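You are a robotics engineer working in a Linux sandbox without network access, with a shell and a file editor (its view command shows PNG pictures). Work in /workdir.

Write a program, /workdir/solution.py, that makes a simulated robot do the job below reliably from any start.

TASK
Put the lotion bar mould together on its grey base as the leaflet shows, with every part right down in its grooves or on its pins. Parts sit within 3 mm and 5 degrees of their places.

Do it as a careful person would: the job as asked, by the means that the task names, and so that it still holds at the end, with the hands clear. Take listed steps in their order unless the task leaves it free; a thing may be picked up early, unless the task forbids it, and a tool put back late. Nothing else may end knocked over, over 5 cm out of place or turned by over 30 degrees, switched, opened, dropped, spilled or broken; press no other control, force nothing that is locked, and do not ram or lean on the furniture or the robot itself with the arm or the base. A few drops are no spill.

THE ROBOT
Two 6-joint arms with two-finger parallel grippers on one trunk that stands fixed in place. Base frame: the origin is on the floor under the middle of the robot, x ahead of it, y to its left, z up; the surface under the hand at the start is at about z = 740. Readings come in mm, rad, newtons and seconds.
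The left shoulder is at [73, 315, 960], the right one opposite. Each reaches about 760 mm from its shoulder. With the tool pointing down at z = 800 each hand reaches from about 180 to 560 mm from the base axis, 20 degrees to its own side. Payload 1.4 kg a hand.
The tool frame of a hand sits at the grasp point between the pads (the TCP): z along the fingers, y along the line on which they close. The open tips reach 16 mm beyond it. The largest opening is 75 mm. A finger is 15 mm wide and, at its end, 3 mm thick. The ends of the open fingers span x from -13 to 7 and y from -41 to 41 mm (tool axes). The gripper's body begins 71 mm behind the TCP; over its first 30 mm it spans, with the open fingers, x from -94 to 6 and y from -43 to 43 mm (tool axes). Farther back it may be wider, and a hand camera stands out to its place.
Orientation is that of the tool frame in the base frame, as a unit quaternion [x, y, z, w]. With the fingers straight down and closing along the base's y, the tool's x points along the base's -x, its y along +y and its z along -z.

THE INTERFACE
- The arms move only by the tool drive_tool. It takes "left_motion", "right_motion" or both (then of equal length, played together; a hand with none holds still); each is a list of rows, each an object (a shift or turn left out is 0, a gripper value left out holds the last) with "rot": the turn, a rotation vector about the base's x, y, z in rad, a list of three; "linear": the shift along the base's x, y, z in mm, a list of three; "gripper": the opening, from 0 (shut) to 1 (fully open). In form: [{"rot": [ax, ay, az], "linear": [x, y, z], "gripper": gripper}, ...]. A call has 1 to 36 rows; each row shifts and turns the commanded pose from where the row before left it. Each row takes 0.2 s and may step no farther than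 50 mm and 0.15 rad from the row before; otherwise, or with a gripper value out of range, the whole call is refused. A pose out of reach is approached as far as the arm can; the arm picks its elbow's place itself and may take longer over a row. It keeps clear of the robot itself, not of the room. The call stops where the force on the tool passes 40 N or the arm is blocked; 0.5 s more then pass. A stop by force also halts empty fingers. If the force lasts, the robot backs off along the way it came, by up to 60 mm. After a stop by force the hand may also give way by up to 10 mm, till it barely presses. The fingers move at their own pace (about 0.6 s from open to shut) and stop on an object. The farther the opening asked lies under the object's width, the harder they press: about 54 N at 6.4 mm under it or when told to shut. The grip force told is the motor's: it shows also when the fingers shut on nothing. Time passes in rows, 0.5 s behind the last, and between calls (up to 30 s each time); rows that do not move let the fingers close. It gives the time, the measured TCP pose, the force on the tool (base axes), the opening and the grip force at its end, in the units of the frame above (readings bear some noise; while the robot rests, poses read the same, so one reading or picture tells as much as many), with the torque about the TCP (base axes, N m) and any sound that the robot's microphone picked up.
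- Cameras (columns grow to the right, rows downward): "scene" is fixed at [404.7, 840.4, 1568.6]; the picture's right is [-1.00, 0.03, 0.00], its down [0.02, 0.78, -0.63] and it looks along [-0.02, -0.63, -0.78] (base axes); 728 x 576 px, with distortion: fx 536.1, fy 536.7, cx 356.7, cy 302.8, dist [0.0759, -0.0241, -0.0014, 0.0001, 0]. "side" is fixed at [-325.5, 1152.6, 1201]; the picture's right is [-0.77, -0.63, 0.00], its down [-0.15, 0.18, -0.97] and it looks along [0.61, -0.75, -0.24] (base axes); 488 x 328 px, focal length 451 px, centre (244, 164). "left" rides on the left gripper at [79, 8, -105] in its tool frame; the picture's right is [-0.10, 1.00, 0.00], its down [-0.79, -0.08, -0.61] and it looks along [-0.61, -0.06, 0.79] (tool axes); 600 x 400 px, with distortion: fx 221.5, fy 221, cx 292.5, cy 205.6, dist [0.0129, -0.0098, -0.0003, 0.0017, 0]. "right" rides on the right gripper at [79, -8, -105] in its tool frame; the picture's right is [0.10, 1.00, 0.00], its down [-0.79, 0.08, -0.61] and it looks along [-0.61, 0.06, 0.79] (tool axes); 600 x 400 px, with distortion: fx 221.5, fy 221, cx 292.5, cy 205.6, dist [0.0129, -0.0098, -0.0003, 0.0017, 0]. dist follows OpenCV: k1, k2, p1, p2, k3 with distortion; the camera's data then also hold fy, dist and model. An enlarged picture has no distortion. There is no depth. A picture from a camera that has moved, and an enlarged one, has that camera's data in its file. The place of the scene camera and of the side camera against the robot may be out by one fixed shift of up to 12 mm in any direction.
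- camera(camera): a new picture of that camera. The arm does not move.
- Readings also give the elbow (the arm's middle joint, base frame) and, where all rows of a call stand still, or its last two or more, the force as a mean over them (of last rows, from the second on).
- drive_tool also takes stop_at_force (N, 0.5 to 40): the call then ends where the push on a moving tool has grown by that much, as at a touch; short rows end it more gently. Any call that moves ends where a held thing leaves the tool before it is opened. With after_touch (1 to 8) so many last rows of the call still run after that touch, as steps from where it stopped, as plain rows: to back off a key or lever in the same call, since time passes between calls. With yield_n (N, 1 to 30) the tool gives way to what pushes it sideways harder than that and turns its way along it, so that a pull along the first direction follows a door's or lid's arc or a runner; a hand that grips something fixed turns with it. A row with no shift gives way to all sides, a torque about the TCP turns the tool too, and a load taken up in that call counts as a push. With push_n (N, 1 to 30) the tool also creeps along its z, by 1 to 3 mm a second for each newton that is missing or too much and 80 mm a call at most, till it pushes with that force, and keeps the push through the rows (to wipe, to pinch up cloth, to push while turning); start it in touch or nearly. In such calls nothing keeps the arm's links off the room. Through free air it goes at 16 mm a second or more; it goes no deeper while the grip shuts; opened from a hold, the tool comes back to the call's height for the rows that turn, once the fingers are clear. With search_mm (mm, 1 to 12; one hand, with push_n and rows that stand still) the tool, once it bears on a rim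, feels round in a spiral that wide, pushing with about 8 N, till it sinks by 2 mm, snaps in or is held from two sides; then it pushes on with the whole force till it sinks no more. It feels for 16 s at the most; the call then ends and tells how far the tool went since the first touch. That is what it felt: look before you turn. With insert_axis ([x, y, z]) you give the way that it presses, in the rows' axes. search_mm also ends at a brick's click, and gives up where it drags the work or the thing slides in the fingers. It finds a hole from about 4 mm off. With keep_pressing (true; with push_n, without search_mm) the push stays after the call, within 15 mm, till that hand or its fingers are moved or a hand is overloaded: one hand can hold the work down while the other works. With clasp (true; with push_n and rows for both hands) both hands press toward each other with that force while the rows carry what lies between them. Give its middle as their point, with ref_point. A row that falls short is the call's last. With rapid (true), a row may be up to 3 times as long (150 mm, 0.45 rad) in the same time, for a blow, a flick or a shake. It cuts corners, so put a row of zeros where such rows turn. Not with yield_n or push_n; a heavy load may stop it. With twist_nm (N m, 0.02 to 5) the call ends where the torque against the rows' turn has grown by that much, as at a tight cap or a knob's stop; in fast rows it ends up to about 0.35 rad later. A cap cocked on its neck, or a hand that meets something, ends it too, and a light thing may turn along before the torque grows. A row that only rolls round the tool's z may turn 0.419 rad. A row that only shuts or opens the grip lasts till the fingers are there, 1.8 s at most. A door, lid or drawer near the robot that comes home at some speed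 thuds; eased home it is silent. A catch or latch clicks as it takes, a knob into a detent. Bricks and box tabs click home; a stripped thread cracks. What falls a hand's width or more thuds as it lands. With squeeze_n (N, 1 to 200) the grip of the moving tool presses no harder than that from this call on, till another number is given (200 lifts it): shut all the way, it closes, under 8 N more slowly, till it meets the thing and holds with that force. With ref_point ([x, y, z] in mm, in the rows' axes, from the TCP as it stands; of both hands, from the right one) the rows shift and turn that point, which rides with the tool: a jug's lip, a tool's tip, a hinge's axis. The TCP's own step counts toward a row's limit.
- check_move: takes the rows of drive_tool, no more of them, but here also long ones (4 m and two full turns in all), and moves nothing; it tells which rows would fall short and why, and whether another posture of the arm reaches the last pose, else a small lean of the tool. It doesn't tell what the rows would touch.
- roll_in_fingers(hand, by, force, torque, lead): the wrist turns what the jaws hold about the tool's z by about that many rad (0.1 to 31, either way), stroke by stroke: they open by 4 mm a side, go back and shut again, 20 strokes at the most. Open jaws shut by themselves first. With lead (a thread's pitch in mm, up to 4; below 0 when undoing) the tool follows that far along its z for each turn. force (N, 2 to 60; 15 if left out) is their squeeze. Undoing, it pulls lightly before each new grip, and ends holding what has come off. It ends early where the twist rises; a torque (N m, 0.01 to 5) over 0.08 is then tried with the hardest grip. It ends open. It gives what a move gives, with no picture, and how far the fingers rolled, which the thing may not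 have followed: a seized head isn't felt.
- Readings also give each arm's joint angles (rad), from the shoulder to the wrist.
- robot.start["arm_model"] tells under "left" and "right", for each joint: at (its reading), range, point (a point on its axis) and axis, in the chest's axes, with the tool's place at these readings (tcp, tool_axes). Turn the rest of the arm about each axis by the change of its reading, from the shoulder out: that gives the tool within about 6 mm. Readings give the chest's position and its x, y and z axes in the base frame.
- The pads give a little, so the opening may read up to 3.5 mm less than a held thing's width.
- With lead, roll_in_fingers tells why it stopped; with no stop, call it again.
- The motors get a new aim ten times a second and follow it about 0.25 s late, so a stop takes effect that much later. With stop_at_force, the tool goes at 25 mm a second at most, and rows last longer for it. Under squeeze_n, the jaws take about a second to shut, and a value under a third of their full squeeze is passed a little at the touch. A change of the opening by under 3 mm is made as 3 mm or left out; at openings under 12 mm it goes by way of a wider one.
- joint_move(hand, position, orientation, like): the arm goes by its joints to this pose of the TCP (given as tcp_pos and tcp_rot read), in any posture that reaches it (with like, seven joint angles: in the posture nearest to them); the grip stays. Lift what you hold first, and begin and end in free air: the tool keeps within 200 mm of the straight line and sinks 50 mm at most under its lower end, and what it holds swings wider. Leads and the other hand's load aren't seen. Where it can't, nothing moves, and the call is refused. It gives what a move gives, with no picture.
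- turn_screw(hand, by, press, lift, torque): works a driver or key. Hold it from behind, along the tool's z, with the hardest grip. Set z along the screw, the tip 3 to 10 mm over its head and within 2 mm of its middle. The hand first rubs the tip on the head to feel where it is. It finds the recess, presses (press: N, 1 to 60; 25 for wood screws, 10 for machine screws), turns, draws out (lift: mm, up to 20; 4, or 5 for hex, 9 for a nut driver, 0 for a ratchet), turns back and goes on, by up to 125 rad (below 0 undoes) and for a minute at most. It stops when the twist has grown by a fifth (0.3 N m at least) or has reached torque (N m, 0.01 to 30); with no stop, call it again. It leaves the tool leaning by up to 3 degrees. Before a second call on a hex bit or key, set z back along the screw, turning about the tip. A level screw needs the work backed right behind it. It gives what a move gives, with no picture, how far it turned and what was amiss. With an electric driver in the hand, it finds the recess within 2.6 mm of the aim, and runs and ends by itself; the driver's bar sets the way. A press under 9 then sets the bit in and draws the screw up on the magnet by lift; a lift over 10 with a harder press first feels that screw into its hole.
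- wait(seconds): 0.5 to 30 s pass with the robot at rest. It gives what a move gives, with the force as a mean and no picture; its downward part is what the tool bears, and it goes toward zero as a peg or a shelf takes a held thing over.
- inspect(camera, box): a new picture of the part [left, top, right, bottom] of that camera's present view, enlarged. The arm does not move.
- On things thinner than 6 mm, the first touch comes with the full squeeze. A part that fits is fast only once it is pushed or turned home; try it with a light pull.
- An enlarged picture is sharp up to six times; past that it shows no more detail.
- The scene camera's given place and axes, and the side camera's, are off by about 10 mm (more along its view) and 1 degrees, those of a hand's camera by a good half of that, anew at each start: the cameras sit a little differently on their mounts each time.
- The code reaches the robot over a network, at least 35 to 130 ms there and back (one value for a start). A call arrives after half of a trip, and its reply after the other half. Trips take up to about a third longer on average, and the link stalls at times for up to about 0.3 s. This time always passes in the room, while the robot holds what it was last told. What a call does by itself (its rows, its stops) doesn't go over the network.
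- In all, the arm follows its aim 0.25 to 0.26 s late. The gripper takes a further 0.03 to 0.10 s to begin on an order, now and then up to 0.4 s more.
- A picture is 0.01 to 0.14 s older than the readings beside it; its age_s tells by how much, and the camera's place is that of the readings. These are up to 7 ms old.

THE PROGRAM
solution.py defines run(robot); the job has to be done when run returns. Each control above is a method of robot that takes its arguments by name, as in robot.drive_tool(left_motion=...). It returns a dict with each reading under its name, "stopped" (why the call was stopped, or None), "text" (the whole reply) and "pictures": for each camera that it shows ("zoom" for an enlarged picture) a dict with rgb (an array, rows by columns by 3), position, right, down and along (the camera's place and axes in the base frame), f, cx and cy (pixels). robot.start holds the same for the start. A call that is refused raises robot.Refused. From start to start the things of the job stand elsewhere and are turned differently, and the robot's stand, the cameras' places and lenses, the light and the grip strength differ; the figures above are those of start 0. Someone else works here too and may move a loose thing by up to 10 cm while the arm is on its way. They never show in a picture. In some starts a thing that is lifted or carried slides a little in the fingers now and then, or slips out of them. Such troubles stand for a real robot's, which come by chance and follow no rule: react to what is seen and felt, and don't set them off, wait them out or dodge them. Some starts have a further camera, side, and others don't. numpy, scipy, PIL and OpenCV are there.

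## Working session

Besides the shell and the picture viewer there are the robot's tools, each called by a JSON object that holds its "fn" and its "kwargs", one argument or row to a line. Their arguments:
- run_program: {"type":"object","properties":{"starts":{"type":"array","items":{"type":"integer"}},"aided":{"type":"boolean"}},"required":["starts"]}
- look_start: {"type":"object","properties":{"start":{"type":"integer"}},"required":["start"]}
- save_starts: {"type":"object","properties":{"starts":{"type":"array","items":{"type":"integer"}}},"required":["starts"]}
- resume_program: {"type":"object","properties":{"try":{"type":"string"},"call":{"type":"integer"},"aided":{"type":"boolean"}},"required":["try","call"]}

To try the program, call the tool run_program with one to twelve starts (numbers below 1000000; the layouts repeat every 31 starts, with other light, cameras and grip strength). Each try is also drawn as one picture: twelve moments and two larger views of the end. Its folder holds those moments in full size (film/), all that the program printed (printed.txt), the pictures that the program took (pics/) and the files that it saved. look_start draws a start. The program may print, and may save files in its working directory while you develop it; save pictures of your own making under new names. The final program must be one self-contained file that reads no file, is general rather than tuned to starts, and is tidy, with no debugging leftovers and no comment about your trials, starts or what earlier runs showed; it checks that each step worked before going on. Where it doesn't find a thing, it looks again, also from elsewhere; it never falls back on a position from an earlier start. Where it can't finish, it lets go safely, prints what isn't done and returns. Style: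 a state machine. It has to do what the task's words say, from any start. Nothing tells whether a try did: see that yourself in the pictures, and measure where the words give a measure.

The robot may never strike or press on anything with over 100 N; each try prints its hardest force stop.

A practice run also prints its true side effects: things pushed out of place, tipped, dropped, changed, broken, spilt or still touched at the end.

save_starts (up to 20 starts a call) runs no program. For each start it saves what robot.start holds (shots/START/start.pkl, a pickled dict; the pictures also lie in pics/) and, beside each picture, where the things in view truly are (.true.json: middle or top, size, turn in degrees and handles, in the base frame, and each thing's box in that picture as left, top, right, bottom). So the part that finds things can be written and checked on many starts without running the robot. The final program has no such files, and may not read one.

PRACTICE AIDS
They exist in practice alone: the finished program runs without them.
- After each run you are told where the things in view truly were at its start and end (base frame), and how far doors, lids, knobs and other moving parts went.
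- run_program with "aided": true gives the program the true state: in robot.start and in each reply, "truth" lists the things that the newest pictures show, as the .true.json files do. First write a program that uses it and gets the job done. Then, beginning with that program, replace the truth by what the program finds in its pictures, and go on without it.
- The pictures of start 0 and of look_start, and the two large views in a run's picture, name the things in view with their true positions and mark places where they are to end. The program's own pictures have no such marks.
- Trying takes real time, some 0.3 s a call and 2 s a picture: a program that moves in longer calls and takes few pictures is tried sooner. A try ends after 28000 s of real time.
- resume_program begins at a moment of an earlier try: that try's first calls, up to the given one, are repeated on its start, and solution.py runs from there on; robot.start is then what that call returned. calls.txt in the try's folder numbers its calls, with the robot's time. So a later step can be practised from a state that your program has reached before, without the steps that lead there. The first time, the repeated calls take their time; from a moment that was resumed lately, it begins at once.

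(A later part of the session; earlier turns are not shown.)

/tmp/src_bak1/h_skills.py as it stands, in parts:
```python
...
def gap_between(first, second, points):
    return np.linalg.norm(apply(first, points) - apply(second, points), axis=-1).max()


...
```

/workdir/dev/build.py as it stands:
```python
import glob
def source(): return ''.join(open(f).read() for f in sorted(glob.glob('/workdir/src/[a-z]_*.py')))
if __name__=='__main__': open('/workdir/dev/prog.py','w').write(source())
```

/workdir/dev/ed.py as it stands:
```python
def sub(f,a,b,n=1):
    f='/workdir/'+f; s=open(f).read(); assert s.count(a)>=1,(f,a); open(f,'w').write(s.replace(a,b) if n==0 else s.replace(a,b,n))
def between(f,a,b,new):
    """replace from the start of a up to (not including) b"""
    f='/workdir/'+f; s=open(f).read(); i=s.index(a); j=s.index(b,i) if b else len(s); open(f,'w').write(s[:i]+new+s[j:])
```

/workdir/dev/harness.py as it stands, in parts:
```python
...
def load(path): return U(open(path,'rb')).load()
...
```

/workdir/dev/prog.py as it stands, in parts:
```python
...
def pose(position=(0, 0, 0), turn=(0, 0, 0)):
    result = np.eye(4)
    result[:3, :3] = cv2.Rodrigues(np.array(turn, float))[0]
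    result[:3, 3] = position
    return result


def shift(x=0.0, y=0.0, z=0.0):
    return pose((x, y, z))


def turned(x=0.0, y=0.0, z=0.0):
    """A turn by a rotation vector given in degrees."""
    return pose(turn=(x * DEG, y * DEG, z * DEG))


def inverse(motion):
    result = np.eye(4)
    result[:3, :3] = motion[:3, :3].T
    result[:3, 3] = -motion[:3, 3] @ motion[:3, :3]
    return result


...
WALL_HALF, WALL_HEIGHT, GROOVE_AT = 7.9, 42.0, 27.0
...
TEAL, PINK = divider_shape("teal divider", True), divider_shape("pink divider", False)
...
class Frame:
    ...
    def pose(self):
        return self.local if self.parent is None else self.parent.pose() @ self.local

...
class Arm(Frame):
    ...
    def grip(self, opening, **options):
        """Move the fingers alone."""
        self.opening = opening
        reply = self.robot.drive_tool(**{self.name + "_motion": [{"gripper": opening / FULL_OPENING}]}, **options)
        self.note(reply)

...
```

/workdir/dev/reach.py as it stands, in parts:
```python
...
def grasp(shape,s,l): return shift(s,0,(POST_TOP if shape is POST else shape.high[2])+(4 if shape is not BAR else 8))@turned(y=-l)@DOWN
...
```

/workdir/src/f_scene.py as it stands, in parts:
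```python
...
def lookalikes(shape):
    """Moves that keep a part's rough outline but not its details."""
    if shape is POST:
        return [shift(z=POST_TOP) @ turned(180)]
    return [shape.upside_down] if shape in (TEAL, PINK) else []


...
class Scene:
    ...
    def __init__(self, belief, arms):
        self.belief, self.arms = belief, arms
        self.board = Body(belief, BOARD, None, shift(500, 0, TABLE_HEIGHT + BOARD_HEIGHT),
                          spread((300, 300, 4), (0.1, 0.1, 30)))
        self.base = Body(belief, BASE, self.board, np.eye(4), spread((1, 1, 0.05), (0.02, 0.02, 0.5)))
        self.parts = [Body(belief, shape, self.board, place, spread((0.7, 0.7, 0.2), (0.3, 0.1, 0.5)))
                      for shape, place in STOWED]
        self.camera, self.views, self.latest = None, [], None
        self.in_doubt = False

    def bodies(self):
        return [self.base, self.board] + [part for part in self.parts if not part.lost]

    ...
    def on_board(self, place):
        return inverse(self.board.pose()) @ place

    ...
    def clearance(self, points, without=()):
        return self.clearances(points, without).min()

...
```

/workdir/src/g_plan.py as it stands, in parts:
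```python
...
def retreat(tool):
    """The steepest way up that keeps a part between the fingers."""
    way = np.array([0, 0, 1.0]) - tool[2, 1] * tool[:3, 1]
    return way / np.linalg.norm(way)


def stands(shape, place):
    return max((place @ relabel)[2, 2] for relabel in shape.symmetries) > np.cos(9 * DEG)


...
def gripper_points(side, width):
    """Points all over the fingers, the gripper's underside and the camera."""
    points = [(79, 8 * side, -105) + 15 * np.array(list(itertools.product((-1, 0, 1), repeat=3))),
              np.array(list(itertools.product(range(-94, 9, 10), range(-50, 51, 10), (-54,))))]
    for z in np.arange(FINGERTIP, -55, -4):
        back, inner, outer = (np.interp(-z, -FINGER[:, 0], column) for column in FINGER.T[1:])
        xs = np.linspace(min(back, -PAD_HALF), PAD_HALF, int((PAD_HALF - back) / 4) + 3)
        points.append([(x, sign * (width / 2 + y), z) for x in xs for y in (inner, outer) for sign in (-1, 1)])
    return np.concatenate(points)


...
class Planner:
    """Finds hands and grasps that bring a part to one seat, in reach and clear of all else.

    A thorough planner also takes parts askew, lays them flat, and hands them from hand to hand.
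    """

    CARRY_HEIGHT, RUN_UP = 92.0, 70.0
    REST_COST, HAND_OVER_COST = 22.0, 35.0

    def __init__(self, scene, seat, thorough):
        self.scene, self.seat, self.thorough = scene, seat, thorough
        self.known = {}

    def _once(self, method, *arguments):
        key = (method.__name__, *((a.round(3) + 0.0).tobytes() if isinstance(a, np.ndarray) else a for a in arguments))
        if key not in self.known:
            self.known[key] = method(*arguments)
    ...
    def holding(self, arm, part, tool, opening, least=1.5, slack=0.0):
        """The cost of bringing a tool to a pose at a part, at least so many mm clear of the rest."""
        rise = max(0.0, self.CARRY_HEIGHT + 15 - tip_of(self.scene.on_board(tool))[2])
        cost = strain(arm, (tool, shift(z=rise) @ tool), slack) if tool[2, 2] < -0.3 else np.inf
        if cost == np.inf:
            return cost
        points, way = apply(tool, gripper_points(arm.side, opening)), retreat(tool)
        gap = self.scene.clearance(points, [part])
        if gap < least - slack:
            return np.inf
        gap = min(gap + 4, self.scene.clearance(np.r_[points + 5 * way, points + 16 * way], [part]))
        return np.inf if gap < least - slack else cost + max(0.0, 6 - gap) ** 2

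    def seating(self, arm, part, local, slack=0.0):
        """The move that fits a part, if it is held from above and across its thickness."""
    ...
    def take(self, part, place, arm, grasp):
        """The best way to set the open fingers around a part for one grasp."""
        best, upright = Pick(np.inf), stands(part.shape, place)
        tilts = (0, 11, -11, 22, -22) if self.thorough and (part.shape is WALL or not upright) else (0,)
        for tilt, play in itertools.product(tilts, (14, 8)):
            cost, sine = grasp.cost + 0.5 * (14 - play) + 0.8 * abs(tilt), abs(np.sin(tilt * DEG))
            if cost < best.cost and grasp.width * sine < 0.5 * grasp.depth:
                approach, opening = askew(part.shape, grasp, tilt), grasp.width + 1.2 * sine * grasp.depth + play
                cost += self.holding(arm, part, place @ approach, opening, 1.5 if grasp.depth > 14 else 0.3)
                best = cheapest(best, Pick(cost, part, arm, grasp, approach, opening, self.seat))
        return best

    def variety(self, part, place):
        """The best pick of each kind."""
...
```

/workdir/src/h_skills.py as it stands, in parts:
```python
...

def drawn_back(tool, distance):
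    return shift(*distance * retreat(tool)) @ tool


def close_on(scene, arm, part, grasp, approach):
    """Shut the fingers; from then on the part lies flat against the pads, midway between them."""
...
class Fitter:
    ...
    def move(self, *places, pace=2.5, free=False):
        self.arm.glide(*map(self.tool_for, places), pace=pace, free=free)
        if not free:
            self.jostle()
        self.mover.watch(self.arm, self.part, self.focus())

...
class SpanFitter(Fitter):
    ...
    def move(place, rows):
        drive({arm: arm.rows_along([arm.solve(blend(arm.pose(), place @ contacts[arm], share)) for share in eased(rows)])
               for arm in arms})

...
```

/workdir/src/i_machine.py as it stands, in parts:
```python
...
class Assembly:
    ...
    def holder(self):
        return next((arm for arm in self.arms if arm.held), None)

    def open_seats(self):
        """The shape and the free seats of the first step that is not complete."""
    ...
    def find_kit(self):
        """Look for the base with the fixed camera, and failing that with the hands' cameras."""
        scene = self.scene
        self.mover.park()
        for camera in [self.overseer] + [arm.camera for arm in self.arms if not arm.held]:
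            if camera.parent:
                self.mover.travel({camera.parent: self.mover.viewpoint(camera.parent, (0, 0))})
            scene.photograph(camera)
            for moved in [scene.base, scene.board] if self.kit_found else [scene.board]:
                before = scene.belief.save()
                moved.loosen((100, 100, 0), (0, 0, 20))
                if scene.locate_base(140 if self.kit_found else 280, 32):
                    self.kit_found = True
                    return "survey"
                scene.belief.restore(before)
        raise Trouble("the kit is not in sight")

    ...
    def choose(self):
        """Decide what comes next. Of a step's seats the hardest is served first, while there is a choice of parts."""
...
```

```bash
cd /workdir; cat > /tmp/e1.py <<'EOF'
import sys; sys.path.insert(0,'/workdir/dev')
from ed import *
sub('src/g_plan.py','''    """Points all over the fingers, the gripper's underside and the camera."""
    points = [(79, 8 * side, -105) + 15 * np.array(list(itertools.product((-1, 0, 1), repeat=3))),
              np.array(list(itertools.product(range(-94, 9, 10), range(-50, 51, 10), (-54,))))]
''','''    """Points all over the fingers, the gripper's body and the camera."""
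    points = [(79, 8 * side, -105) + 15 * np.array(list(itertools.product((-1, 0, 1), repeat=3))),
              [(x, y, z) for x, y, z in itertools.product(range(-94, 9, 10), range(-50, 51, 10), range(-54, -160, -20))
               if x == -94 or abs(y) == 50 or z == -54]]
''')
sub('src/g_plan.py','''        gap = min(gap + 4, self.scene.clearance(np.r_[points + 5 * way, points + 16 * way], [part]))
        return np.inf if gap < least - slack else cost + max(0.0, 6 - gap) ** 2
''','''        gap = min(gap + 4, self.scene.clearance(np.r_[points + 5 * way, points + 16 * way], [part]))
        cost += self.FAILURE_COST * sum(gap_between(tool, failed, 50 * np.eye(3)) < 12 for failed in self.scene.failed_at)
        return np.inf if gap < least - slack else cost + max(0.0, 6 - gap) ** 2
''')
sub('src/g_plan.py','''    REST_COST, HAND_OVER_COST = 22.0, 35.0
''','''    REST_COST, HAND_OVER_COST, FAILURE_COST = 22.0, 35.0, 15.0
''')
sub('src/g_plan.py','''                cost += self.holding(arm, part, place @ approach, opening, 1.5 if grasp.depth > 14 else 0.3)
''','''                tool = drawn_back(place @ approach, 2.0 * (grasp.depth < 10))
                cost += self.holding(arm, part, tool, opening, 1.5 if grasp.depth > 14 else 0.3)
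''')
sub('src/h_skills.py','''def drawn_back(tool, distance):
    return shift(*distance * retreat(tool)) @ tool


''','')
sub('src/g_plan.py','''def stands(shape, place):''','''def drawn_back(tool, distance):
    return shift(*distance * retreat(tool)) @ tool


def stands(shape, place):''')
sub('src/f_scene.py','''        self.in_doubt = False

    def bodies''','''        self.in_doubt = False
        self.failed_at = []  # poses of the tool at which taking a part, or setting it down, went wrong

    def bodies''')
sub('src/i_machine.py','''        scene = self.scene
        for arm in self.arms:
            if arm.held:
                arm.grip(0)''','''        scene = self.scene
        if self.failed_state == "pick":
            scene.failed_at.append(self.errand.part.pose() @ self.errand.approach)
        elif self.failed_state == "set_down":
            scene.failed_at.append(scene.base.pose() @ self.move.goal @ inverse(self.holder().local0))
        for arm in self.arms:
            if arm.held:
                arm.grip(0)''')
sub('src/i_machine.py','inverse(self.holder().local0)','inverse(self.holder().held.local)')
sub('src/f_scene.py','''    return [shape.upside_down] if shape in (TEAL, PINK) else []
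''','''    return [shape.upside_down, shift(2 * GROOVE_AT), shift(-2 * GROOVE_AT)] if shape in (TEAL, PINK) else []
''')
EOF
python3 /tmp/e1.py; python3 dev/build.py
cat > /tmp/t5.py <<'EOF'
import sys; sys.path.insert(0,'/workdir/dev')
from replay import *
class R: Refused=KeyError
harness.RB=R
for run,n in (('7',712),('11',765),('4',721),('8',180),('10',243)):
    A=harness.load(f'/workdir/runs/032_start{run}/ck/{n:04d}_choose.pkl'); A.scene.failed_at=[]
    t=time.time()
    try:
        r=A.choose(); T=A.errand; print(run,r,T.arm.name,T.part.shape.name,harness.vec(A.scene.on_board(T.part.pose())),'cost %.0f'%T.cost,harness.vec(T.approach@turned(y=180)),T.opening,T.grasp.depth,'%.0fs'%(time.time()-t))
    except Trouble as e:
        print(run,e,'%.0fs'%(time.time()-t))
        shape,seats=A.open_seats()
        for p in A.scene.parts:
            if p.shape is shape and p.seat is None:
                P=Planner(A.scene,seats[0],True); v=P.variety(p,p.pose()); print('   ',harness.vec(A.scene.on_board(p.pose())),len(v),[round(k.cost) for k in v[:5]])
EOF
cd dev; python3 /tmp/t5.py
```

```text
7 pick left pink divider (4.4 -106.3 1.8 | 68.6 -0.1 0.0) cost 87 (71.0 16.0 21.0 | -89.8 -7.9 7.9) 49.56 3.3 2s
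11 pick right pink divider (-14.4 -144.9 17.2 | 0.9 147.5 102.2) cost 76 (-41.8 17.2 21.0 | 28.7 111.0 111.0) 55.56 3.3 4s
4 no hand can bring a teal divider to its place 5s
    (-10.1 -243.7 19.3 | -114.6 0.1 0.0) 0 []
8 no hand can bring a corner post to its place 4s
    (-21.1 118.3 10.4 | -88.2 -47.2 75.6) 0 []
    (-28.2 392.0 -0.0 | -0.0 0.1 0.0) 7 [0, 0, 1, 1, 2]
    (27.8 391.9 0.1 | -0.1 0.2 -0.2) 2 [2, 19]
10 no hand can bring a corner post to its place 9s
    (-76.8 174.6 11.0 | -5.6 91.5 -32.7) 0 []
    (27.9 392.0 -0.0 | -0.1 0.1 -0.2) 7 [0, 2, 3, 4, 4]
```

```bash
cd /workdir; cat dev/hook_slip.py; cat dev/brief.py; cat dev/looks.py; cat dev/stub.py; grep -l "is not where it was" runs/02[0-8]*/log.txt | head -30
```

```text
# practice only: lets parts fall during their first carry, as a slip would
import random
rng=random.Random(int(abs(RB.start['left_tcp_pos'][0]*1000))+H.CFG.get('seed',0)); S=A.scene
chance=H.CFG['slip']; done=set()
import prog
plain=getattr(prog.Mover,'_plain',None) or prog.Mover.travel; prog.Mover._plain=plain
def travel(self,goals,opening=None,staying=()):
    arm=A.holder()
    if arm and arm in goals and A.state in('fit','set_down') and S.parts.index(arm.held) not in done:
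        part=arm.held; done.add(S.parts.index(part))
        if rng.random()<chance.get(part.shape.name.split()[-1],0):
            for other in self.out-{arm}: self.retire(other)
            path=arm.high_path(goals[arm],self.floor()); n=rng.randint(3,len(path)-1); path=path[:n+1]
            if rng.random()<H.CFG.get('roll',0):
                tool=arm.kinematics.forward(path[-1])[0]; mid=part.local@shift(*part.shape.middle)
                j=arm.kinematics.solve(shift(z=8)@tool@mid@turned(rng.choice((-28,28)))@inverse(mid))
                if arm.kinematics.margin(j)>0: path+=[path[-1]+(j-path[-1])*s for s in (.25,.5,.75,1,1,1)]
            rows=arm.rows_along(path); rows[-2]={**rows[-2],'gripper':(arm.grasp.width+6)/75}
            drive({arm:rows}); arm.grip(0); log('DROP',part.shape.name,n,len(path),vec(S.on_board(part.pose())))
            raise Trouble('slipped')
    return plain(self,goals,opening,staying)
prog.Mover.travel=travel
"""brief.py RUN [from] [to] [-l]: log without looks"""
import sys,glob,re
a=[x for x in sys.argv[1:] if x!='-l']
for d in sorted((glob.glob('/workdir/runs/'+a[0]) or glob.glob('/workdir/runs/'+a[0]+'*'))):
    print('==',d); lo=int(a[1]) if len(a)>1 else 0; hi=int(a[2]) if len(a)>2 else 1e9; n=0
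    for l in open(d+'/log.txt'):
        m=re.match(r'\[(\d+)\]',l); n=int(m.group(1)) if m else n
        if not lo<=n<=hi or (' look ' in l and 'FAIL' not in l and '-l' not in sys.argv) or re.match(r'\s+[~^]+$',l) or re.search('STATE (choose|release|fit) ',l): continue
        print(l.rstrip()[:190].replace('   ',' ').replace('-0.0 ','0 ').replace('0.0 ','0 ') if 0 else re.sub(r'(?<![\d.])-?0\.0\b','0',l.rstrip()).replace('   ',' ')[:190])
"""looks.py RUN n1 n2 ... -> pics/m0.png (overlays)"""
import sys,glob; sys.path.insert(0,'/workdir/dev')
from dbg import *
d=sorted((glob.glob('/workdir/runs/'+sys.argv[1]) or glob.glob('/workdir/runs/'+sys.argv[1]+'*')))[0]; ims=[]
for n in sys.argv[2:]:
    im=np.array(Image.open('%s/look/%04d.jpg'%(d,int(n)))); cv2.putText(im,n,(5,20),0,.7,(255,0,255),2); ims.append(im)
sheet(ims,1 if max(i.shape[1] for i in ims)>700 else 2)
import sys; sys.path.insert(0,'/workdir/dev')
import harness
def run(robot): harness.run(robot)
runs/020_start2/log.txt
runs/020_start5/log.txt
runs/023_start0/log.txt
runs/023_start1/log.txt
runs/023_start13/log.txt
runs/023_start24/log.txt
runs/024_start0/log.txt
runs/024_start13/log.txt
runs/024_start3/log.txt
runs/024_start6/log.txt
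runs/024_start8/log.txt
runs/025_start2/log.txt
runs/025_start3/log.txt
runs/025_start4/log.txt
runs/025_start9/log.txt
```

```bash
cd /workdir; sed -i 's/n=rng.randint(3,len(path)-1)/n=rng.randint(3,min(H.CFG.get("early",99),len(path)-1))/' dev/hook_slip.py; echo '{"hook":"/workdir/dev/hook_slip.py","slip":{"wall":0.75},"roll":0.5,"early":9,"stop":"choose","stop_at":8}' > dev/cfg.json; python3 dev/build.py; cp dev/stub.py solution.py; df -h /workdir | tail -1
```

```text
/dev/vda        252G   22G   60G  27% /
```

{"fn": "run_program", "kwargs": {
  "starts": [38,39,40,41,42,43,44,45,46,48]
}}

```text
start 38: the program ran to its end; ended at 501 s after 468 calls; force stops 0; side effects: none; picture: runs/033_start38/film.png
truly, at the start (base frame, mm): corner post middle [424.0, 522.0, 782.0], turned -90.0 degrees; corner post middle [424.0, 474.0, 782.0], turned -90.0 degrees; corner post middle [480.0, 522.0, 782.0], turned -90.0 degrees; corner post middle [480.0, 474.0, 782.0], turned -90.0 degrees; mould wall middle [452.0, 424.0, 770.0], turned 0.0 degrees; mould wall middle [452.0, 375.0, 770.0], turned 0.0 degrees; mould wall middle [452.0, 326.0, 770.0], turned 0.0 degrees; mould wall middle [452.0, 277.0, 770.0], turned 0.0 degrees; teal divider middle [452.0, -17.0, 770.0], turned 0.0 degrees; teal divider middle [452.0, -113.0, 770.0], turned 0.0 degrees; pink divider middle [452.0, -65.0, 770.0], turned 0.0 degrees; pink divider middle [452.0, -161.0, 770.0], turned 0.0 degrees; lock bar middle [452.0, -211.0, 762.0], turned 0.0 degrees; lock bar middle [452.0, -261.0, 762.0], turned 0.0 degrees
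truly, at the end (base frame, mm): corner post middle [315.0, 218.0, 790.0], turned -91.0 degrees; corner post middle [487.0, 42.0, 790.0], turned -91.0 degrees; corner post middle [489.0, 216.0, 790.0], turned -91.0 degrees; corner post middle [313.0, 44.0, 790.0], turned -91.0 degrees; mould wall middle [488.0, 129.0, 790.0], turned -91.0 degrees; mould wall middle [400.0, 43.0, 790.0], turned -1.0 degrees; mould wall middle [314.0, 131.0, 790.0], turned -91.0 degrees; mould wall middle [401.0, 218.0, 790.0], turned -1.0 degrees; teal divider middle [452.0, -17.0, 770.0], turned 0.0 degrees; teal divider middle [452.0, -113.0, 770.0], turned 0.0 degrees; pink divider middle [452.0, -65.0, 770.0], turned 0.0 degrees; pink divider middle [452.0, -161.0, 770.0], turned 0.0 degrees; lock bar middle [452.0, -211.0, 762.0], turned 0.0 degrees; lock bar middle [452.0, -261.0, 762.0], turned 0.0 degrees; mould kit board middle [437.0, 130.0, 750.0], turned -90.0 degrees; mould base middle [401.0, 130.0, 759.0], turned -91.0 degrees
Trouble in state fit: slipped
Trouble in state fit: slipped
Trouble in state fit: slipped
calls 468 state choose seated 8 real 721 {'inspect': 172, 'drive_tool': 417}

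start 39: the program ran to its end; ended at 633 s after 580 calls; force stops 0; side effects: none; picture: runs/033_start39/film.png
truly, at the start (base frame, mm): corner post middle [524.0, 372.0, 782.0], turned -90.0 degrees; corner post middle [524.0, 324.0, 782.0], turned -90.0 degrees; corner post middle [580.0, 372.0, 782.0], turned -90.0 degrees; corner post middle [580.0, 324.0, 782.0], turned -90.0 degrees; mould wall middle [552.0, 274.0, 770.0], turned 0.0 degrees; mould wall middle [676.0, 382.0, 770.0], turned 35.0 degrees; mould wall middle [552.0, 176.0, 770.0], turned 0.0 degrees; mould wall middle [552.0, 127.0, 770.0], turned 0.0 degrees; teal divider middle [552.0, -167.0, 770.0], turned 0.0 degrees; teal divider middle [552.0, -263.0, 770.0], turned 0.0 degrees; pink divider middle [552.0, -215.0, 770.0], turned 0.0 degrees; pink divider middle [552.0, -311.0, 770.0], turned 0.0 degrees; lock bar middle [552.0, -361.0, 762.0], turned 0.0 degrees; lock bar middle [552.0, -411.0, 762.0], turned 0.0 degrees
truly, at the end (base frame, mm): corner post middle [346.0, -106.0, 790.0], turned 179.0 degrees; corner post middle [520.0, -108.0, 790.0], turned -91.0 degrees; corner post middle [348.0, 68.0, 790.0], turned -90.0 degrees; corner post middle [522.0, 66.0, 790.0], turned -91.0 degrees; mould wall middle [435.0, 68.0, 790.0], turned -1.0 degrees; mould wall middle [347.0, -19.0, 790.0], turned -91.0 degrees; mould wall middle [521.0, -21.0, 790.0], turned -90.0 degrees; mould wall middle [434.0, -107.0, 790.0], turned -1.0 degrees; teal divider middle [552.0, -167.0, 770.0], turned 0.0 degrees; teal divider middle [552.0, -263.0, 770.0], turned 0.0 degrees; pink divider middle [552.0, -215.0, 770.0], turned 0.0 degrees; pink divider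 middle [552.0, -311.0, 770.0], turned 0.0 degrees; lock bar middle [552.0, -361.0, 762.0], turned 0.0 degrees; lock bar middle [552.0, -411.0, 762.0], turned 0.0 degrees; mould base middle [434.0, -20.0, 759.0], turned -91.0 degrees; mould kit board middle [537.0, -20.0, 750.0], turned -90.0 degrees
Trouble in state fit: slipped
Trouble in state fit: slipped
Trouble in state fit: slipped
Trouble in state fit: slipped
calls 580 state choose seated 8 real 913 {'inspect': 180, 'drive_tool': 493}

start 40: the program ran to its end; ended at 549 s after 537 calls; force stops 0; side effects: none; picture: runs/033_start40/film.png
truly, at the start (base frame, mm): corner post middle [524.0, 372.0, 782.0], turned -90.0 degrees; corner post middle [524.0, 324.0, 782.0], turned -90.0 degrees; corner post middle [580.0, 372.0, 782.0], turned -90.0 degrees; corner post middle [580.0, 324.0, 782.0], turned -90.0 degrees; mould wall middle [552.0, 274.0, 770.0], turned 0.0 degrees; mould wall middle [539.0, 478.0, 761.0], turned 2.0 degrees; mould wall middle [552.0, 176.0, 770.0], turned 0.0 degrees; mould wall middle [552.0, 127.0, 770.0], turned 0.0 degrees; teal divider middle [552.0, -167.0, 770.0], turned 0.0 degrees; teal divider middle [552.0, -263.0, 770.0], turned 0.0 degrees; pink divider middle [552.0, -215.0, 770.0], turned 0.0 degrees; pink divider middle [552.0, -311.0, 770.0], turned 0.0 degrees; lock bar middle [552.0, -361.0, 762.0], turned 0.0 degrees; lock bar middle [552.0, -411.0, 762.0], turned 0.0 degrees
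truly, at the end (base frame, mm): corner post middle [516.0, 68.0, 790.0], turned -90.0 degrees; corner post middle [517.0, -106.0, 790.0], turned 180.0 degrees; corner post middle [342.0, 69.0, 790.0], turned -90.0 degrees; corner post middle [342.0, -106.0, 790.0], turned -180.0 degrees; mould wall middle [429.0, 68.0, 790.0], turned 0.0 degrees; mould wall middle [342.0, -19.0, 790.0], turned -90.0 degrees; mould wall middle [430.0, -107.0, 790.0], turned 0.0 degrees; mould wall middle [517.0, -19.0, 790.0], turned -90.0 degrees; teal divider middle [552.0, -167.0, 770.0], turned 0.0 degrees; teal divider middle [552.0, -263.0, 770.0], turned 0.0 degrees; pink divider middle [552.0, -215.0, 770.0], turned 0.0 degrees; pink divider middle [552.0, -311.0, 770.0], turned 0.0 degrees; lock bar middle [552.0, -361.0, 762.0], turned 0.0 degrees; lock bar middle [552.0, -411.0, 762.0], turned 0.0 degrees; mould base middle [429.0, -19.0, 759.0], turned -90.0 degrees; mould kit board middle [537.0, -20.0, 750.0], turned -90.0 degrees
Trouble in state fit: slipped
Trouble in state fit: slipped
Trouble in state fit: slipped
calls 537 state choose seated 8 real 779 {'inspect': 171, 'drive_tool': 445}

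start 41: the program ran to its end; ended at 479 s after 464 calls; force stops 0; side effects: none; picture: runs/033_start41/film.png
truly, at the start (base frame, mm): corner post middle [474.0, 422.0, 782.0], turned -90.0 degrees; corner post middle [474.0, 374.0, 782.0], turned -90.0 degrees; corner post middle [530.0, 422.0, 782.0], turned -90.0 degrees; corner post middle [530.0, 374.0, 782.0], turned -90.0 degrees; mould wall middle [502.0, 324.0, 770.0], turned 0.0 degrees; mould wall middle [502.0, 275.0, 770.0], turned 0.0 degrees; mould wall middle [502.0, 226.0, 770.0], turned 0.0 degrees; mould wall middle [502.0, 177.0, 770.0], turned 0.0 degrees; teal divider middle [502.0, -117.0, 770.0], turned 0.0 degrees; teal divider middle [502.0, -213.0, 770.0], turned 0.0 degrees; pink divider middle [502.0, -165.0, 770.0], turned 0.0 degrees; pink divider middle [502.0, -261.0, 770.0], turned 0.0 degrees; lock bar middle [502.0, -311.0, 762.0], turned 0.0 degrees; lock bar middle [502.0, -361.0, 762.0], turned 0.0 degrees
truly, at the end (base frame, mm): corner post middle [309.0, -59.0, 790.0], turned -89.0 degrees; corner post middle [483.0, -57.0, 790.0], turned -90.0 degrees; corner post middle [482.0, 117.0, 790.0], turned -90.0 degrees; corner post middle [308.0, 116.0, 790.0], turned -90.0 degrees; mould wall middle [308.0, 29.0, 790.0], turned -90.0 degrees; mould wall middle [395.0, 117.0, 790.0], turned 0.0 degrees; mould wall middle [396.0, -58.0, 790.0], turned 1.0 degrees; mould wall middle [483.0, 30.0, 790.0], turned -89.0 degrees; teal divider middle [502.0, -117.0, 770.0], turned 0.0 degrees; teal divider middle [502.0, -213.0, 770.0], turned 0.0 degrees; pink divider middle [502.0, -165.0, 770.0], turned 0.0 degrees; pink divider middle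 [502.0, -261.0, 770.0], turned 0.0 degrees; lock bar middle [502.0, -311.0, 762.0], turned 0.0 degrees; lock bar middle [502.0, -361.0, 762.0], turned 0.0 degrees; mould base middle [395.0, 29.0, 759.0], turned -90.0 degrees; mould kit board middle [487.0, 30.0, 750.0], turned -90.0 degrees
Trouble in state fit: slipped
Trouble in state fit: slipped
calls 464 state choose seated 8 real 711 {'inspect': 166, 'drive_tool': 403}

start 42: the program ran to its end; ended at 1052 s after 732 calls; force stops 0; side effects: mould wall3 was dropped, not set down; mould wall1 was dropped, not set down; mould wall2 was dropped, not set down; picture: runs/033_start42/film.png
truly, at the start (base frame, mm): corner post middle [474.0, 422.0, 782.0], turned -90.0 degrees; corner post middle [474.0, 374.0, 782.0], turned -90.0 degrees; corner post middle [530.0, 422.0, 782.0], turned -90.0 degrees; corner post middle [530.0, 374.0, 782.0], turned -90.0 degrees; mould wall middle [502.0, 324.0, 770.0], turned 0.0 degrees; mould wall middle [502.0, 275.0, 770.0], turned 0.0 degrees; mould wall middle [502.0, 226.0, 770.0], turned 0.0 degrees; mould wall middle [502.0, 177.0, 770.0], turned 0.0 degrees; teal divider middle [502.0, -117.0, 770.0], turned 0.0 degrees; teal divider middle [502.0, -213.0, 770.0], turned 0.0 degrees; pink divider middle [502.0, -165.0, 770.0], turned 0.0 degrees; pink divider middle [502.0, -261.0, 770.0], turned 0.0 degrees; lock bar middle [502.0, -311.0, 762.0], turned 0.0 degrees; lock bar middle [502.0, -361.0, 762.0], turned 0.0 degrees; mould kit board middle [487.0, 30.0, 750.0], turned -90.0 degrees; mould base middle [502.0, 30.0, 759.0], turned -90.0 degrees
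truly, at the end (base frame, mm): corner post middle [483.0, 117.0, 790.0], turned -91.0 degrees; corner post middle [481.0, -58.0, 790.0], turned -90.0 degrees; corner post middle [309.0, 118.0, 790.0], turned -91.0 degrees; corner post middle [307.0, -56.0, 790.0], turned -90.0 degrees; mould wall middle [482.0, 30.0, 790.0], turned 89.0 degrees; mould wall middle [396.0, 117.0, 790.0], turned 0.0 degrees; mould wall middle [394.0, -57.0, 790.0], turned -1.0 degrees; mould wall middle [308.0, 31.0, 790.0], turned 89.0 degrees; teal divider middle [502.0, -117.0, 770.0], turned 0.0 degrees; teal divider middle [502.0, -213.0, 770.0], turned 0.0 degrees; pink divider middle [502.0, -165.0, 770.0], turned 0.0 degrees; pink divider middle [502.0, -261.0, 770.0], turned 0.0 degrees; lock bar middle [502.0, -311.0, 762.0], turned 0.0 degrees; lock bar middle [502.0, -361.0, 762.0], turned 0.0 degrees; mould kit board middle [487.0, 30.0, 750.0], turned -90.0 degrees; mould base middle [395.0, 30.0, 759.0], turned -90.0 degrees
Trouble in state fit: slipped
Trouble in state hand_over: the wall is not where it was
Trouble in state hand_over: the wall is not where it was
Trouble in state fit: slipped
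Trouble in state fit: slipped
Trouble in state pick: the wall is not where it was
Trouble in state fit: slipped
calls 732 state choose seated 8 real 1436 {'inspect': 227, 'drive_tool': 754}

start 43: the program ran to its end; ended at 782 s after 624 calls; force stops 0; side effects: none; picture: runs/033_start43/film.png
truly, at the start (base frame, mm): corner post middle [424.0, 522.0, 782.0], turned -90.0 degrees; corner post middle [424.0, 474.0, 782.0], turned -90.0 degrees; corner post middle [480.0, 522.0, 782.0], turned -90.0 degrees; corner post middle [480.0, 474.0, 782.0], turned -90.0 degrees; mould wall middle [452.0, 424.0, 770.0], turned 0.0 degrees; mould wall middle [398.0, 608.0, 761.0], turned 17.0 degrees; mould wall middle [452.0, 326.0, 770.0], turned 0.0 degrees; mould wall middle [483.0, 273.0, 770.0], turned 12.0 degrees; teal divider middle [452.0, -17.0, 770.0], turned 0.0 degrees; teal divider middle [452.0, -113.0, 770.0], turned 0.0 degrees; pink divider middle [452.0, -65.0, 770.0], turned 0.0 degrees; pink divider middle [452.0, -161.0, 770.0], turned 0.0 degrees; lock bar middle [452.0, -211.0, 762.0], turned 0.0 degrees; lock bar middle [452.0, -261.0, 762.0], turned 0.0 degrees
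truly, at the end (base frame, mm): corner post middle [307.0, 46.0, 790.0], turned -91.0 degrees; corner post middle [482.0, 39.0, 790.0], turned -92.0 degrees; corner post middle [488.0, 214.0, 790.0], turned -92.0 degrees; corner post middle [313.0, 220.0, 790.0], turned -92.0 degrees; mould wall middle [400.0, 217.0, 790.0], turned -2.0 degrees; mould wall middle [310.0, 133.0, 790.0], turned 88.0 degrees; mould wall middle [485.0, 126.0, 790.0], turned -92.0 degrees; mould wall middle [395.0, 42.0, 790.0], turned -2.0 degrees; teal divider middle [452.0, -17.0, 770.0], turned 0.0 degrees; teal divider middle [452.0, -113.0, 770.0], turned 0.0 degrees; pink divider middle [452.0, -65.0, 770.0], turned 0.0 degrees; pink divider middle [452.0, -161.0, 770.0], turned 0.0 degrees; lock bar middle [452.0, -211.0, 762.0], turned 0.0 degrees; lock bar middle [452.0, -261.0, 762.0], turned 0.0 degrees; mould base middle [397.0, 130.0, 759.0], turned -92.0 degrees; mould kit board middle [437.0, 130.0, 750.0], turned -90.0 degrees
Trouble in state fit: slipped
Trouble in state fit: slipped
Trouble in state fit: slipped
Trouble in state fit: slipped
calls 624 state choose seated 8 real 1178 {'inspect': 213, 'drive_tool': 604}

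start 44: the program ran to its end; ended at 817 s after 669 calls; force stops 0; side effects: none; picture: runs/033_start44/film.png
truly, at the start (base frame, mm): corner post middle [474.0, 222.0, 782.0], turned -90.0 degrees; corner post middle [474.0, 174.0, 782.0], turned -90.0 degrees; corner post middle [530.0, 222.0, 782.0], turned -90.0 degrees; corner post middle [530.0, 174.0, 782.0], turned -90.0 degrees; mould wall middle [502.0, 124.0, 770.0], turned 0.0 degrees; mould wall middle [406.0, 51.0, 770.0], turned 11.0 degrees; mould wall middle [585.0, -45.0, 770.0], turned -179.0 degrees; mould wall middle [404.0, -16.0, 770.0], turned -3.0 degrees; teal divider middle [502.0, -317.0, 770.0], turned 0.0 degrees; teal divider middle [502.0, -413.0, 770.0], turned 0.0 degrees; pink divider middle [502.0, -365.0, 770.0], turned 0.0 degrees; pink divider middle [502.0, -461.0, 770.0], turned 0.0 degrees; lock bar middle [502.0, -511.0, 762.0], turned 0.0 degrees; lock bar middle [502.0, -561.0, 762.0], turned 0.0 degrees; mould base middle [502.0, -170.0, 759.0], turned -90.0 degrees; mould kit board middle [487.0, -170.0, 750.0], turned -90.0 degrees
truly, at the end (base frame, mm): corner post middle [423.0, -273.0, 790.0], turned -59.0 degrees; corner post middle [483.0, -34.0, 790.0], turned -59.0 degrees; corner post middle [572.0, -183.0, 790.0], turned -61.0 degrees; corner post middle [333.0, -123.0, 790.0], turned -59.0 degrees; mould wall middle [483.0, 107.0, 770.0], turned -2.0 degrees; mould wall middle [378.0, -199.0, 790.0], turned 121.0 degrees; mould wall middle [497.0, -228.0, 790.0], turned 31.0 degrees; mould wall middle [407.0, -79.0, 790.0], turned 31.0 degrees; teal divider middle [502.0, -317.0, 770.0], turned 0.0 degrees; teal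 divider middle [502.0, -413.0, 770.0], turned 0.0 degrees; pink divider middle [502.0, -365.0, 770.0], turned 0.0 degrees; pink divider middle [502.0, -461.0, 770.0], turned 0.0 degrees; lock bar middle [502.0, -511.0, 762.0], turned 0.0 degrees; lock bar middle [502.0, -561.0, 762.0], turned 0.0 degrees; mould base middle [453.0, -153.0, 759.0], turned -59.0 degrees; mould kit board middle [487.0, -170.0, 750.0], turned -90.0 degrees
Trouble in state fit: slipped
Trouble in state fit: slipped
Trouble in state fit: slipped
Trouble in state fit: slipped
Trouble in state fit: the right hand cannot reach there
Trouble in state survey: the right hand cannot reach there
Trouble in state find_kit: the right hand cannot reach there
Trouble in state find_kit: the right hand cannot reach there
Trouble in state find_kit: the right hand cannot reach there
Trouble in state find_kit: the right hand cannot reach there
Trouble in state find_kit: the right hand cannot reach there
Trouble in state find_kit: the right hand cannot reach there
Trouble in state find_kit: the right hand cannot reach there
Trouble in state find_kit: the right hand cannot reach there
Trouble in state find_kit: the right hand cannot reach there
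Trouble in state find_kit: the right hand cannot reach there
Trouble in state give_up: the right hand cannot reach there
Trouble in state push_back: the right hand cannot reach there
Trouble in state push_back: the right hand cannot reach there
Trouble in state finish: the move was stopped: an arm cannot get there
Not done: 1 of 4 walls are not in place.
Not done: 2 of 2 teal dividers are not in place.
Not done: 2 of 2 pink dividers are not in place.
Not done: 2 of 2 lock bars are not in place.
calls 669 state None seated 7 real 1132 {'inspect': 218, 'drive_tool': 659}

start 45: the program ran to its end; ended at 566 s after 519 calls; force stops 0; side effects: none; picture: runs/033_start45/film.png
truly, at the start (base frame, mm): corner post middle [424.0, 522.0, 782.0], turned -90.0 degrees; corner post middle [424.0, 474.0, 782.0], turned -90.0 degrees; corner post middle [480.0, 522.0, 782.0], turned -90.0 degrees; corner post middle [480.0, 474.0, 782.0], turned -90.0 degrees; mould wall middle [452.0, 424.0, 770.0], turned 0.0 degrees; mould wall middle [559.0, 522.0, 770.0], turned -117.0 degrees; mould wall middle [452.0, 326.0, 770.0], turned 0.0 degrees; mould wall middle [452.0, 277.0, 770.0], turned 0.0 degrees; teal divider middle [452.0, -17.0, 770.0], turned 0.0 degrees; teal divider middle [452.0, -113.0, 770.0], turned 0.0 degrees; pink divider middle [452.0, -65.0, 770.0], turned 0.0 degrees; pink divider middle [452.0, -161.0, 770.0], turned 0.0 degrees; lock bar middle [452.0, -211.0, 762.0], turned 0.0 degrees; lock bar middle [452.0, -261.0, 762.0], turned 0.0 degrees; mould base middle [452.0, 130.0, 759.0], turned -90.0 degrees; mould kit board middle [437.0, 130.0, 750.0], turned -90.0 degrees
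truly, at the end (base frame, mm): corner post middle [362.0, 41.0, 790.0], turned -89.0 degrees; corner post middle [536.0, 40.0, 790.0], turned -90.0 degrees; corner post middle [535.0, 215.0, 790.0], turned -89.0 degrees; corner post middle [361.0, 215.0, 790.0], turned -89.0 degrees; mould wall middle [452.0, 424.0, 770.0], turned 0.0 degrees; mould wall middle [559.0, 522.0, 770.0], turned -117.0 degrees; mould wall middle [450.0, 339.0, 757.0], turned 0.0 degrees; mould wall middle [536.0, 127.0, 790.0], turned -90.0 degrees; teal divider middle [452.0, -17.0, 770.0], turned 0.0 degrees; teal divider middle [452.0, -113.0, 770.0], turned 0.0 degrees; pink divider middle [452.0, -65.0, 770.0], turned 0.0 degrees; pink divider middle [452.0, -161.0, 770.0], turned 0.0 degrees; lock bar middle [452.0, -211.0, 762.0], turned 0.0 degrees; lock bar middle [452.0, -261.0, 762.0], turned 0.0 degrees
Trouble in state fit: slipped
Trouble in state fit: slipped
Trouble in state choose: no hand can bring a wall to its place
Trouble in state choose: no hand can bring a wall to its place
Trouble in state choose: no hand can bring a wall to its place
Trouble in state choose: no hand can bring a wall to its place
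Trouble in state choose: no hand can bring a wall to its place
Trouble in state choose: no hand can bring a wall to its place
Trouble in state choose: no hand can bring a wall to its place
Trouble in state choose: no hand can bring a wall to its place
Trouble in state choose: no hand can bring a wall to its place
Trouble in state choose: no hand can bring a wall to its place
Trouble in state choose: no hand can bring a wall to its place
Trouble in state choose: no hand can bring a wall to its place
Trouble in state choose: no hand can bring a wall to its place
Not done: 3 of 4 walls are not in place.
Not done: 2 of 2 teal dividers are not in place.
Not done: 2 of 2 pink dividers are not in place.
Not done: 2 of 2 lock bars are not in place.
calls 519 state None seated 5 real 878 {'inspect': 245, 'drive_tool': 357}

start 46: the program ran to its end; ended at 569 s after 541 calls; force stops 0; side effects: none; picture: runs/033_start46/film.png
truly, at the start (base frame, mm): corner post middle [424.0, 522.0, 782.0], turned -90.0 degrees; corner post middle [424.0, 474.0, 782.0], turned -90.0 degrees; corner post middle [480.0, 522.0, 782.0], turned -90.0 degrees; corner post middle [480.0, 474.0, 782.0], turned -90.0 degrees; mould wall middle [452.0, 424.0, 770.0], turned 0.0 degrees; mould wall middle [452.0, 375.0, 770.0], turned 0.0 degrees; mould wall middle [452.0, 326.0, 770.0], turned 0.0 degrees; mould wall middle [452.0, 277.0, 770.0], turned 0.0 degrees; teal divider middle [452.0, -17.0, 770.0], turned 0.0 degrees; teal divider middle [452.0, -113.0, 770.0], turned 0.0 degrees; pink divider middle [452.0, -65.0, 770.0], turned 0.0 degrees; pink divider middle [452.0, -161.0, 770.0], turned 0.0 degrees; lock bar middle [452.0, -211.0, 762.0], turned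 0.0 degrees; lock bar middle [452.0, -261.0, 762.0], turned 0.0 degrees
truly, at the end (base frame, mm): corner post middle [322.0, 217.0, 790.0], turned -92.0 degrees; corner post middle [490.0, 37.0, 790.0], turned -92.0 degrees; corner post middle [496.0, 211.0, 790.0], turned -92.0 degrees; corner post middle [315.0, 43.0, 790.0], turned -92.0 degrees; mould wall middle [403.0, 40.0, 790.0], turned -2.0 degrees; mould wall middle [318.0, 131.0, 790.0], turned 88.0 degrees; mould wall middle [408.0, 214.0, 790.0], turned -2.0 degrees; mould wall middle [493.0, 123.0, 790.0], turned -92.0 degrees; teal divider middle [452.0, -17.0, 770.0], turned 0.0 degrees; teal divider middle [452.0, -113.0, 770.0], turned 0.0 degrees; pink divider middle [452.0, -65.0, 770.0], turned 0.0 degrees; pink divider middle [452.0, -161.0, 770.0], turned 0.0 degrees; lock bar middle [452.0, -211.0, 762.0], turned 0.0 degrees; lock bar middle [452.0, -261.0, 762.0], turned 0.0 degrees; mould base middle [406.0, 127.0, 759.0], turned -92.0 degrees; mould kit board middle [437.0, 130.0, 750.0], turned -90.0 degrees
Trouble in state fit: slipped
Trouble in state fit: slipped
Trouble in state fit: slipped
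calls 541 state choose seated 8 real 838 {'inspect': 173, 'drive_tool': 498}

start 48: the program ran to its end; ended at 611 s after 530 calls; force stops 0; side effects: none; picture: runs/033_start48/film.png
truly, at the start (base frame, mm): corner post middle [474.0, 422.0, 782.0], turned -90.0 degrees; corner post middle [474.0, 374.0, 782.0], turned -90.0 degrees; corner post middle [530.0, 422.0, 782.0], turned -90.0 degrees; corner post middle [530.0, 374.0, 782.0], turned -90.0 degrees; mould wall middle [502.0, 324.0, 770.0], turned 0.0 degrees; mould wall middle [393.0, 456.0, 770.0], turned 74.0 degrees; mould wall middle [502.0, 226.0, 770.0], turned 0.0 degrees; mould wall middle [502.0, 177.0, 770.0], turned 0.0 degrees; teal divider middle [502.0, -117.0, 770.0], turned 0.0 degrees; teal divider middle [502.0, -213.0, 770.0], turned 0.0 degrees; pink divider middle [502.0, -165.0, 770.0], turned 0.0 degrees; pink divider middle [502.0, -261.0, 770.0], turned 0.0 degrees; lock bar middle [502.0, -311.0, 762.0], turned 0.0 degrees; lock bar middle [502.0, -361.0, 762.0], turned 0.0 degrees; mould kit board middle [487.0, 30.0, 750.0], turned -90.0 degrees; mould base middle [502.0, 30.0, 759.0], turned -90.0 degrees
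truly, at the end (base frame, mm): corner post middle [473.0, 118.0, 790.0], turned -89.0 degrees; corner post middle [476.0, -57.0, 790.0], turned -89.0 degrees; corner post middle [299.0, 115.0, 790.0], turned -89.0 degrees; corner post middle [302.0, -59.0, 790.0], turned -90.0 degrees; mould wall middle [386.0, 117.0, 790.0], turned 1.0 degrees; mould wall middle [390.0, -58.0, 790.0], turned 1.0 degrees; mould wall middle [300.0, 29.0, 790.0], turned 91.0 degrees; mould wall middle [475.0, 30.0, 790.0], turned -89.0 degrees; teal divider middle [502.0, -117.0, 770.0], turned 0.0 degrees; teal divider middle [502.0, -213.0, 770.0], turned 0.0 degrees; pink divider middle [502.0, -165.0, 770.0], turned 0.0 degrees; pink divider middle [502.0, -261.0, 770.0], turned 0.0 degrees; lock bar middle [502.0, -311.0, 762.0], turned 0.0 degrees; lock bar middle [502.0, -361.0, 762.0], turned 0.0 degrees; mould base middle [388.0, 29.0, 759.0], turned -89.0 degrees; mould kit board middle [487.0, 30.0, 750.0], turned -90.0 degrees
Trouble in state fit: slipped
Trouble in state fit: slipped
Trouble in state fit: slipped
calls 530 state choose seated 8 real 894 {'inspect': 179, 'drive_tool': 515}
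```

```bash
cd /workdir; python3 dev/brief.py 033_start44 | grep -v "move to\|STATE route" | sed -n 1,75p | cut -c1-200
```

```text
== /workdir/runs/033_start44
[0] STATE calibrate t=0 real=0
[2] STATE find_kit t=0 real=1
[4] locate scene True be0.96/73 bd0.77/247 wl0.08/38 wl0.02/26 wl0.16/23 wl1.00/20 tr0.99/23 pr0.95/24 tr0.99/24 pr0.74/27 lr1.00/76 lr1.00/63
[4] STATE survey t=5 real=6
[12] guess wall near [ -0. 147.] score 14.7 match 1.00 par 0 (-97.8 154.7 -0.6 | 0.1 -0.1 177.5) mid [-98. 155.  20.]
[12] guess wall near [  0. 196.] score 11.3 match 0.96 par 0 (83.8 127.2 -1.5 | 0.3 0.8 -178.7) mid [ 84. 127.  19.]
[12] guess wall near [ -0. 245.] score 11.4 match 0.97 par 0 (-95.8 221.6 -0.3 | 0.7 0 11.0) mid [-96. 221.  21.]
[12] STATE meet t=5 real=32
[14] locate left True be0.58/104 bd0.96/265 ct0.78/115 wl0.95/90 wl0.83/25 wl0.98/61 wl0.93/84 pr1.00/10 tr0.99/10 pr0.85/10
[15] locate right True be0.94/165 bd0.89/237 ct0.77/15 ct0.90/10 wl0.84/134 wl0.88/17 wl0.88/67 wl0.89/64 tr0.92/67 pr0.93/74 tr0.95/88 pr0.97/72 lr0.97/91 lr0.83/30
[15] STATE draw t=26 real=41
[48] STATE pick t=53 real=93 left corner post at (-27.9 344.1 0 | -0.1 0 0) seat (87.0 87.0 8.0 | 0 0 0) cost 27 approach (-8.2 0 47.9 | 0 -29.0 0) open 30 depth 34
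[92] STATE pick t=106 real=161 left corner post at (-28.2 391.9 0 | 0 0 -0.1) seat (-87.0 -87.0 8.0 | 0 0 0) cost 27 approach (-5.2 0 48.8 | 0 -18.0 0) open 30 depth 34
[105] STATE set_down t=122 real=176 (-40.0 45.0 19.8 | 0 0 -45.0) cost 26
[126] STATE pick t=141 real=203 right corner post at (-151.0 43.2 21.3 | 0 0.5 -46.8) seat (-87.0 -87.0 8.0 | 0 0 0) cost 0 approach (-3.6 0 49.0 | 0 -12.0 0) open 30 depth 34
[164] STATE pick t=186 real=257 left corner post at (28.0 392.0 0 | 0 0 -0.4) seat (87.0 -87.0 8.0 | 0 0 0) cost 27 approach (-5.2 0 48.8 | 0 -18.0 0) open 30 depth 34
[178] STATE set_down t=203 real=274 (-40.0 45.0 19.8 | 0 0 -45.0) cost 26
[199] STATE pick t=222 real=300 right corner post at (-150.8 45.0 20.7 | 0 0.3 -44.4) seat (87.0 -87.0 8.0 | 0 0 0) cost 0 approach (-3.6 0 49.0 | 0 -12.0 0) open 30 depth 34
[240] STATE pick t=268 real=359 left corner post at (27.9 343.9 0.1 | 0.1 0 -0.2) seat (-87.0 87.0 8.0 | 0 0 0) cost 0 approach (-5.2 0 48.8 | 0 -18.0 0) open 30 depth 34
[278] STATE pick t=311 real=432 right wall at (-98.1 154.1 0.1 | 0 0 177.4) seat (0 87.0 20.0 | 0 0 0) cost 0 approach (15.6 0 38.0 | 18.8 0 179.0) open 30 depth 20
[294] DROP wall 5 6 (-102.2 150.1 85.9 | -0.8 0.9 -2.7)
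[294] PRINT Trouble in state fit: slipped
[294] STATE recover t=336 real=454
[295] STATE survey t=336 real=455
[304] STATE search t=342 real=464
[307] guess wall near [-96. 221.] score 16.5 match 0.82 par 84 (-96.2 221.1 0.2 | 0.4 0.1 11.1) mid [-96. 221.  21.]
[310] guess wall near [-96. 221.] score 18.4 match 0.83 par 84 (-96.1 221.0 0.2 | 0.3 0 11.0) mid [-96. 221.  21.]
[310] STATE search t=360 real=505
[314] guess wall near [-102.  150.] score 15.7 match 0.87 par 99 (-100.8 153.6 42.0 | -179.5 13.0 0) mid [-101.  154. 21.]
[317] guess wall near [-102.  150.] score 17.0 match 0.91 par 66 (-100.9 153.8 0.1 | 0.1 0 -8.2) mid [-101.  154. 21.]
[317] STATE pick t=390 real=556 right wall at (-100.9 153.8 0.1 | 0.1 0 -8.2) seat (0 87.0 20.0 | 0 0 0) cost 0 approach (-15.6 0 38.0 | 0 -12.0 0) open 30 depth 20
[363] STATE pick t=436 real=619 right wall at (-96.1 220.8 0.2 | 0.1 0 11.0) seat (-87.0 0 20.0 | 0 0 90.0) cost 0 approach (-17.2 0 37.8 | 0 -18.0 0) open 30 depth 20
[378] DROP wall 8 9 (-100.0 214.7 100.3 | -0.3 0.9 11.6)
[378] PRINT Trouble in state fit: slipped
[378] STATE recover t=454 real=636
[379] STATE survey t=454 real=636
[388] STATE search t=460 real=646
[391] guess wall near [-100.  215.] score 13.3 match 0.90 par 84 (-102.4 213.9 0.2 | 0 0.7 -168.6) mid [-102.  214. 21.]
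[394] guess wall near [-100.  215.] score 13.9 match 0.89 par 84 (-102.3 213.9 0.3 | 0.4 0 11.3) mid [-102.  214. 21.]
[394] STATE pick t=477 real=671 right wall at (-102.3 213.9 0.3 | 0.4 0 11.3) seat (-87.0 0 20.0 | 0 0 90.0) cost 0 approach (-17.2 0 37.8 | 0 -18.0 0) open 30 depth 20
[441] STATE pick t=531 real=741 right wall at (83.1 124.9 0.2 | 0.1 0 -178.6) seat (0 -87.0 20.0 | 0 0 180.0) cost 8 approach (46.2 0 36.9 | 45.1 0 174.3) open 30 depth 20
[459] DROP wall 4 5 (75.9 121.0 72.7 | -1.0 1.7 1.2)
[459] PRINT Trouble in state fit: slipped
[459] STATE recover t=551 real=760
[460] STATE survey t=552 real=760
[469] STATE search t=558 real=768
[472] guess wall near [ 76. 121.] score 14.5 match 0.96 par 59 (76.2 122.3 13.8 | 89.3 -3.1 -12.2) mid [ 73. 102.  14.]
[475] guess wall near [ 76. 121.] score 15.9 match 0.95 par 66 (69.2 80.9 14.4 | 16.9 125.1 124.4) mid [ 73. 102.  14.]
[475] STATE pick t=576 real=809 left wall at (69.2 80.9 14.4 | 16.9 125.1 124.4) seat (0 -87.0 20.0 | 0 0 180.0) cost 74 approach (56.4 15.6 21.0 | 36.3 105.4 105.4) open 56 depth 11
[495] STATE hand_over t=614 real=842 (363.7 80.7 907.4 | 40.5 151.2 -62.6) cost 35
[549] STATE pick t=670 real=922 right wall at (-0.1 294.1 0.1 | 0.2 -0.1 0.1) seat (87.0 0 20.0 | 0 0 -90.0) cost 20 approach (-64.2 -1.0 36.8 | 10.8 -28.9 -2.8) open 34 depth 20
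[564] DROP wall 4 5 (-2.0 292.6 70.3 | 9.9 1.0 -1.9)
[564] PRINT Trouble in state fit: slipped
[564] STATE recover t=690 real=939
[565] STATE survey t=690 real=940
[575] STATE search t=699 real=949
[578] guess wall near [ -2. 293.] score 12.0 match 0.89 par 84 (-9.3 285.9 0.2 | 0 -1.2 178.4) mid [ -9. 286.  21.]
[581] guess wall near [ -2. 293.] score 13.2 match 0.89 par 84 (-9.3 285.7 0.2 | 0 -0.8 178.4) mid [ -9. 286.  21.]
[581] STATE pick t=716 real=972 right wall at (-9.3 285.7 0.2 | 0 -0.8 178.4) seat (87.0 0 20.0 | 0 0 -90.0) cost 32 approach (64.2 0 36.9 | 45.1 0 174.3) open 30 depth 20
[595] PRINT Trouble in state fit: the right hand cannot reach there
[595] STATE recover t=744 real=993
[597] STATE survey t=747 real=995
[597] PRINT Trouble in state survey: the right hand cannot reach there
[597] STATE recover t=747 real=995
[599] STATE find_kit t=750 real=998
[599] PRINT Trouble in state find_kit: the right hand cannot reach there
[599] STATE recover t=750 real=998
[600] STATE find_kit t=751 real=999
[600] PRINT Trouble in state find_kit: the right hand cannot reach there
[600] STATE recover t=751 real=999
[601] STATE find_kit t=752 real=999
[601] PRINT Trouble in state find_kit: the right hand cannot reach there
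[601] STATE recover t=752 real=999
[602] STATE find_kit t=752 real=1000
```

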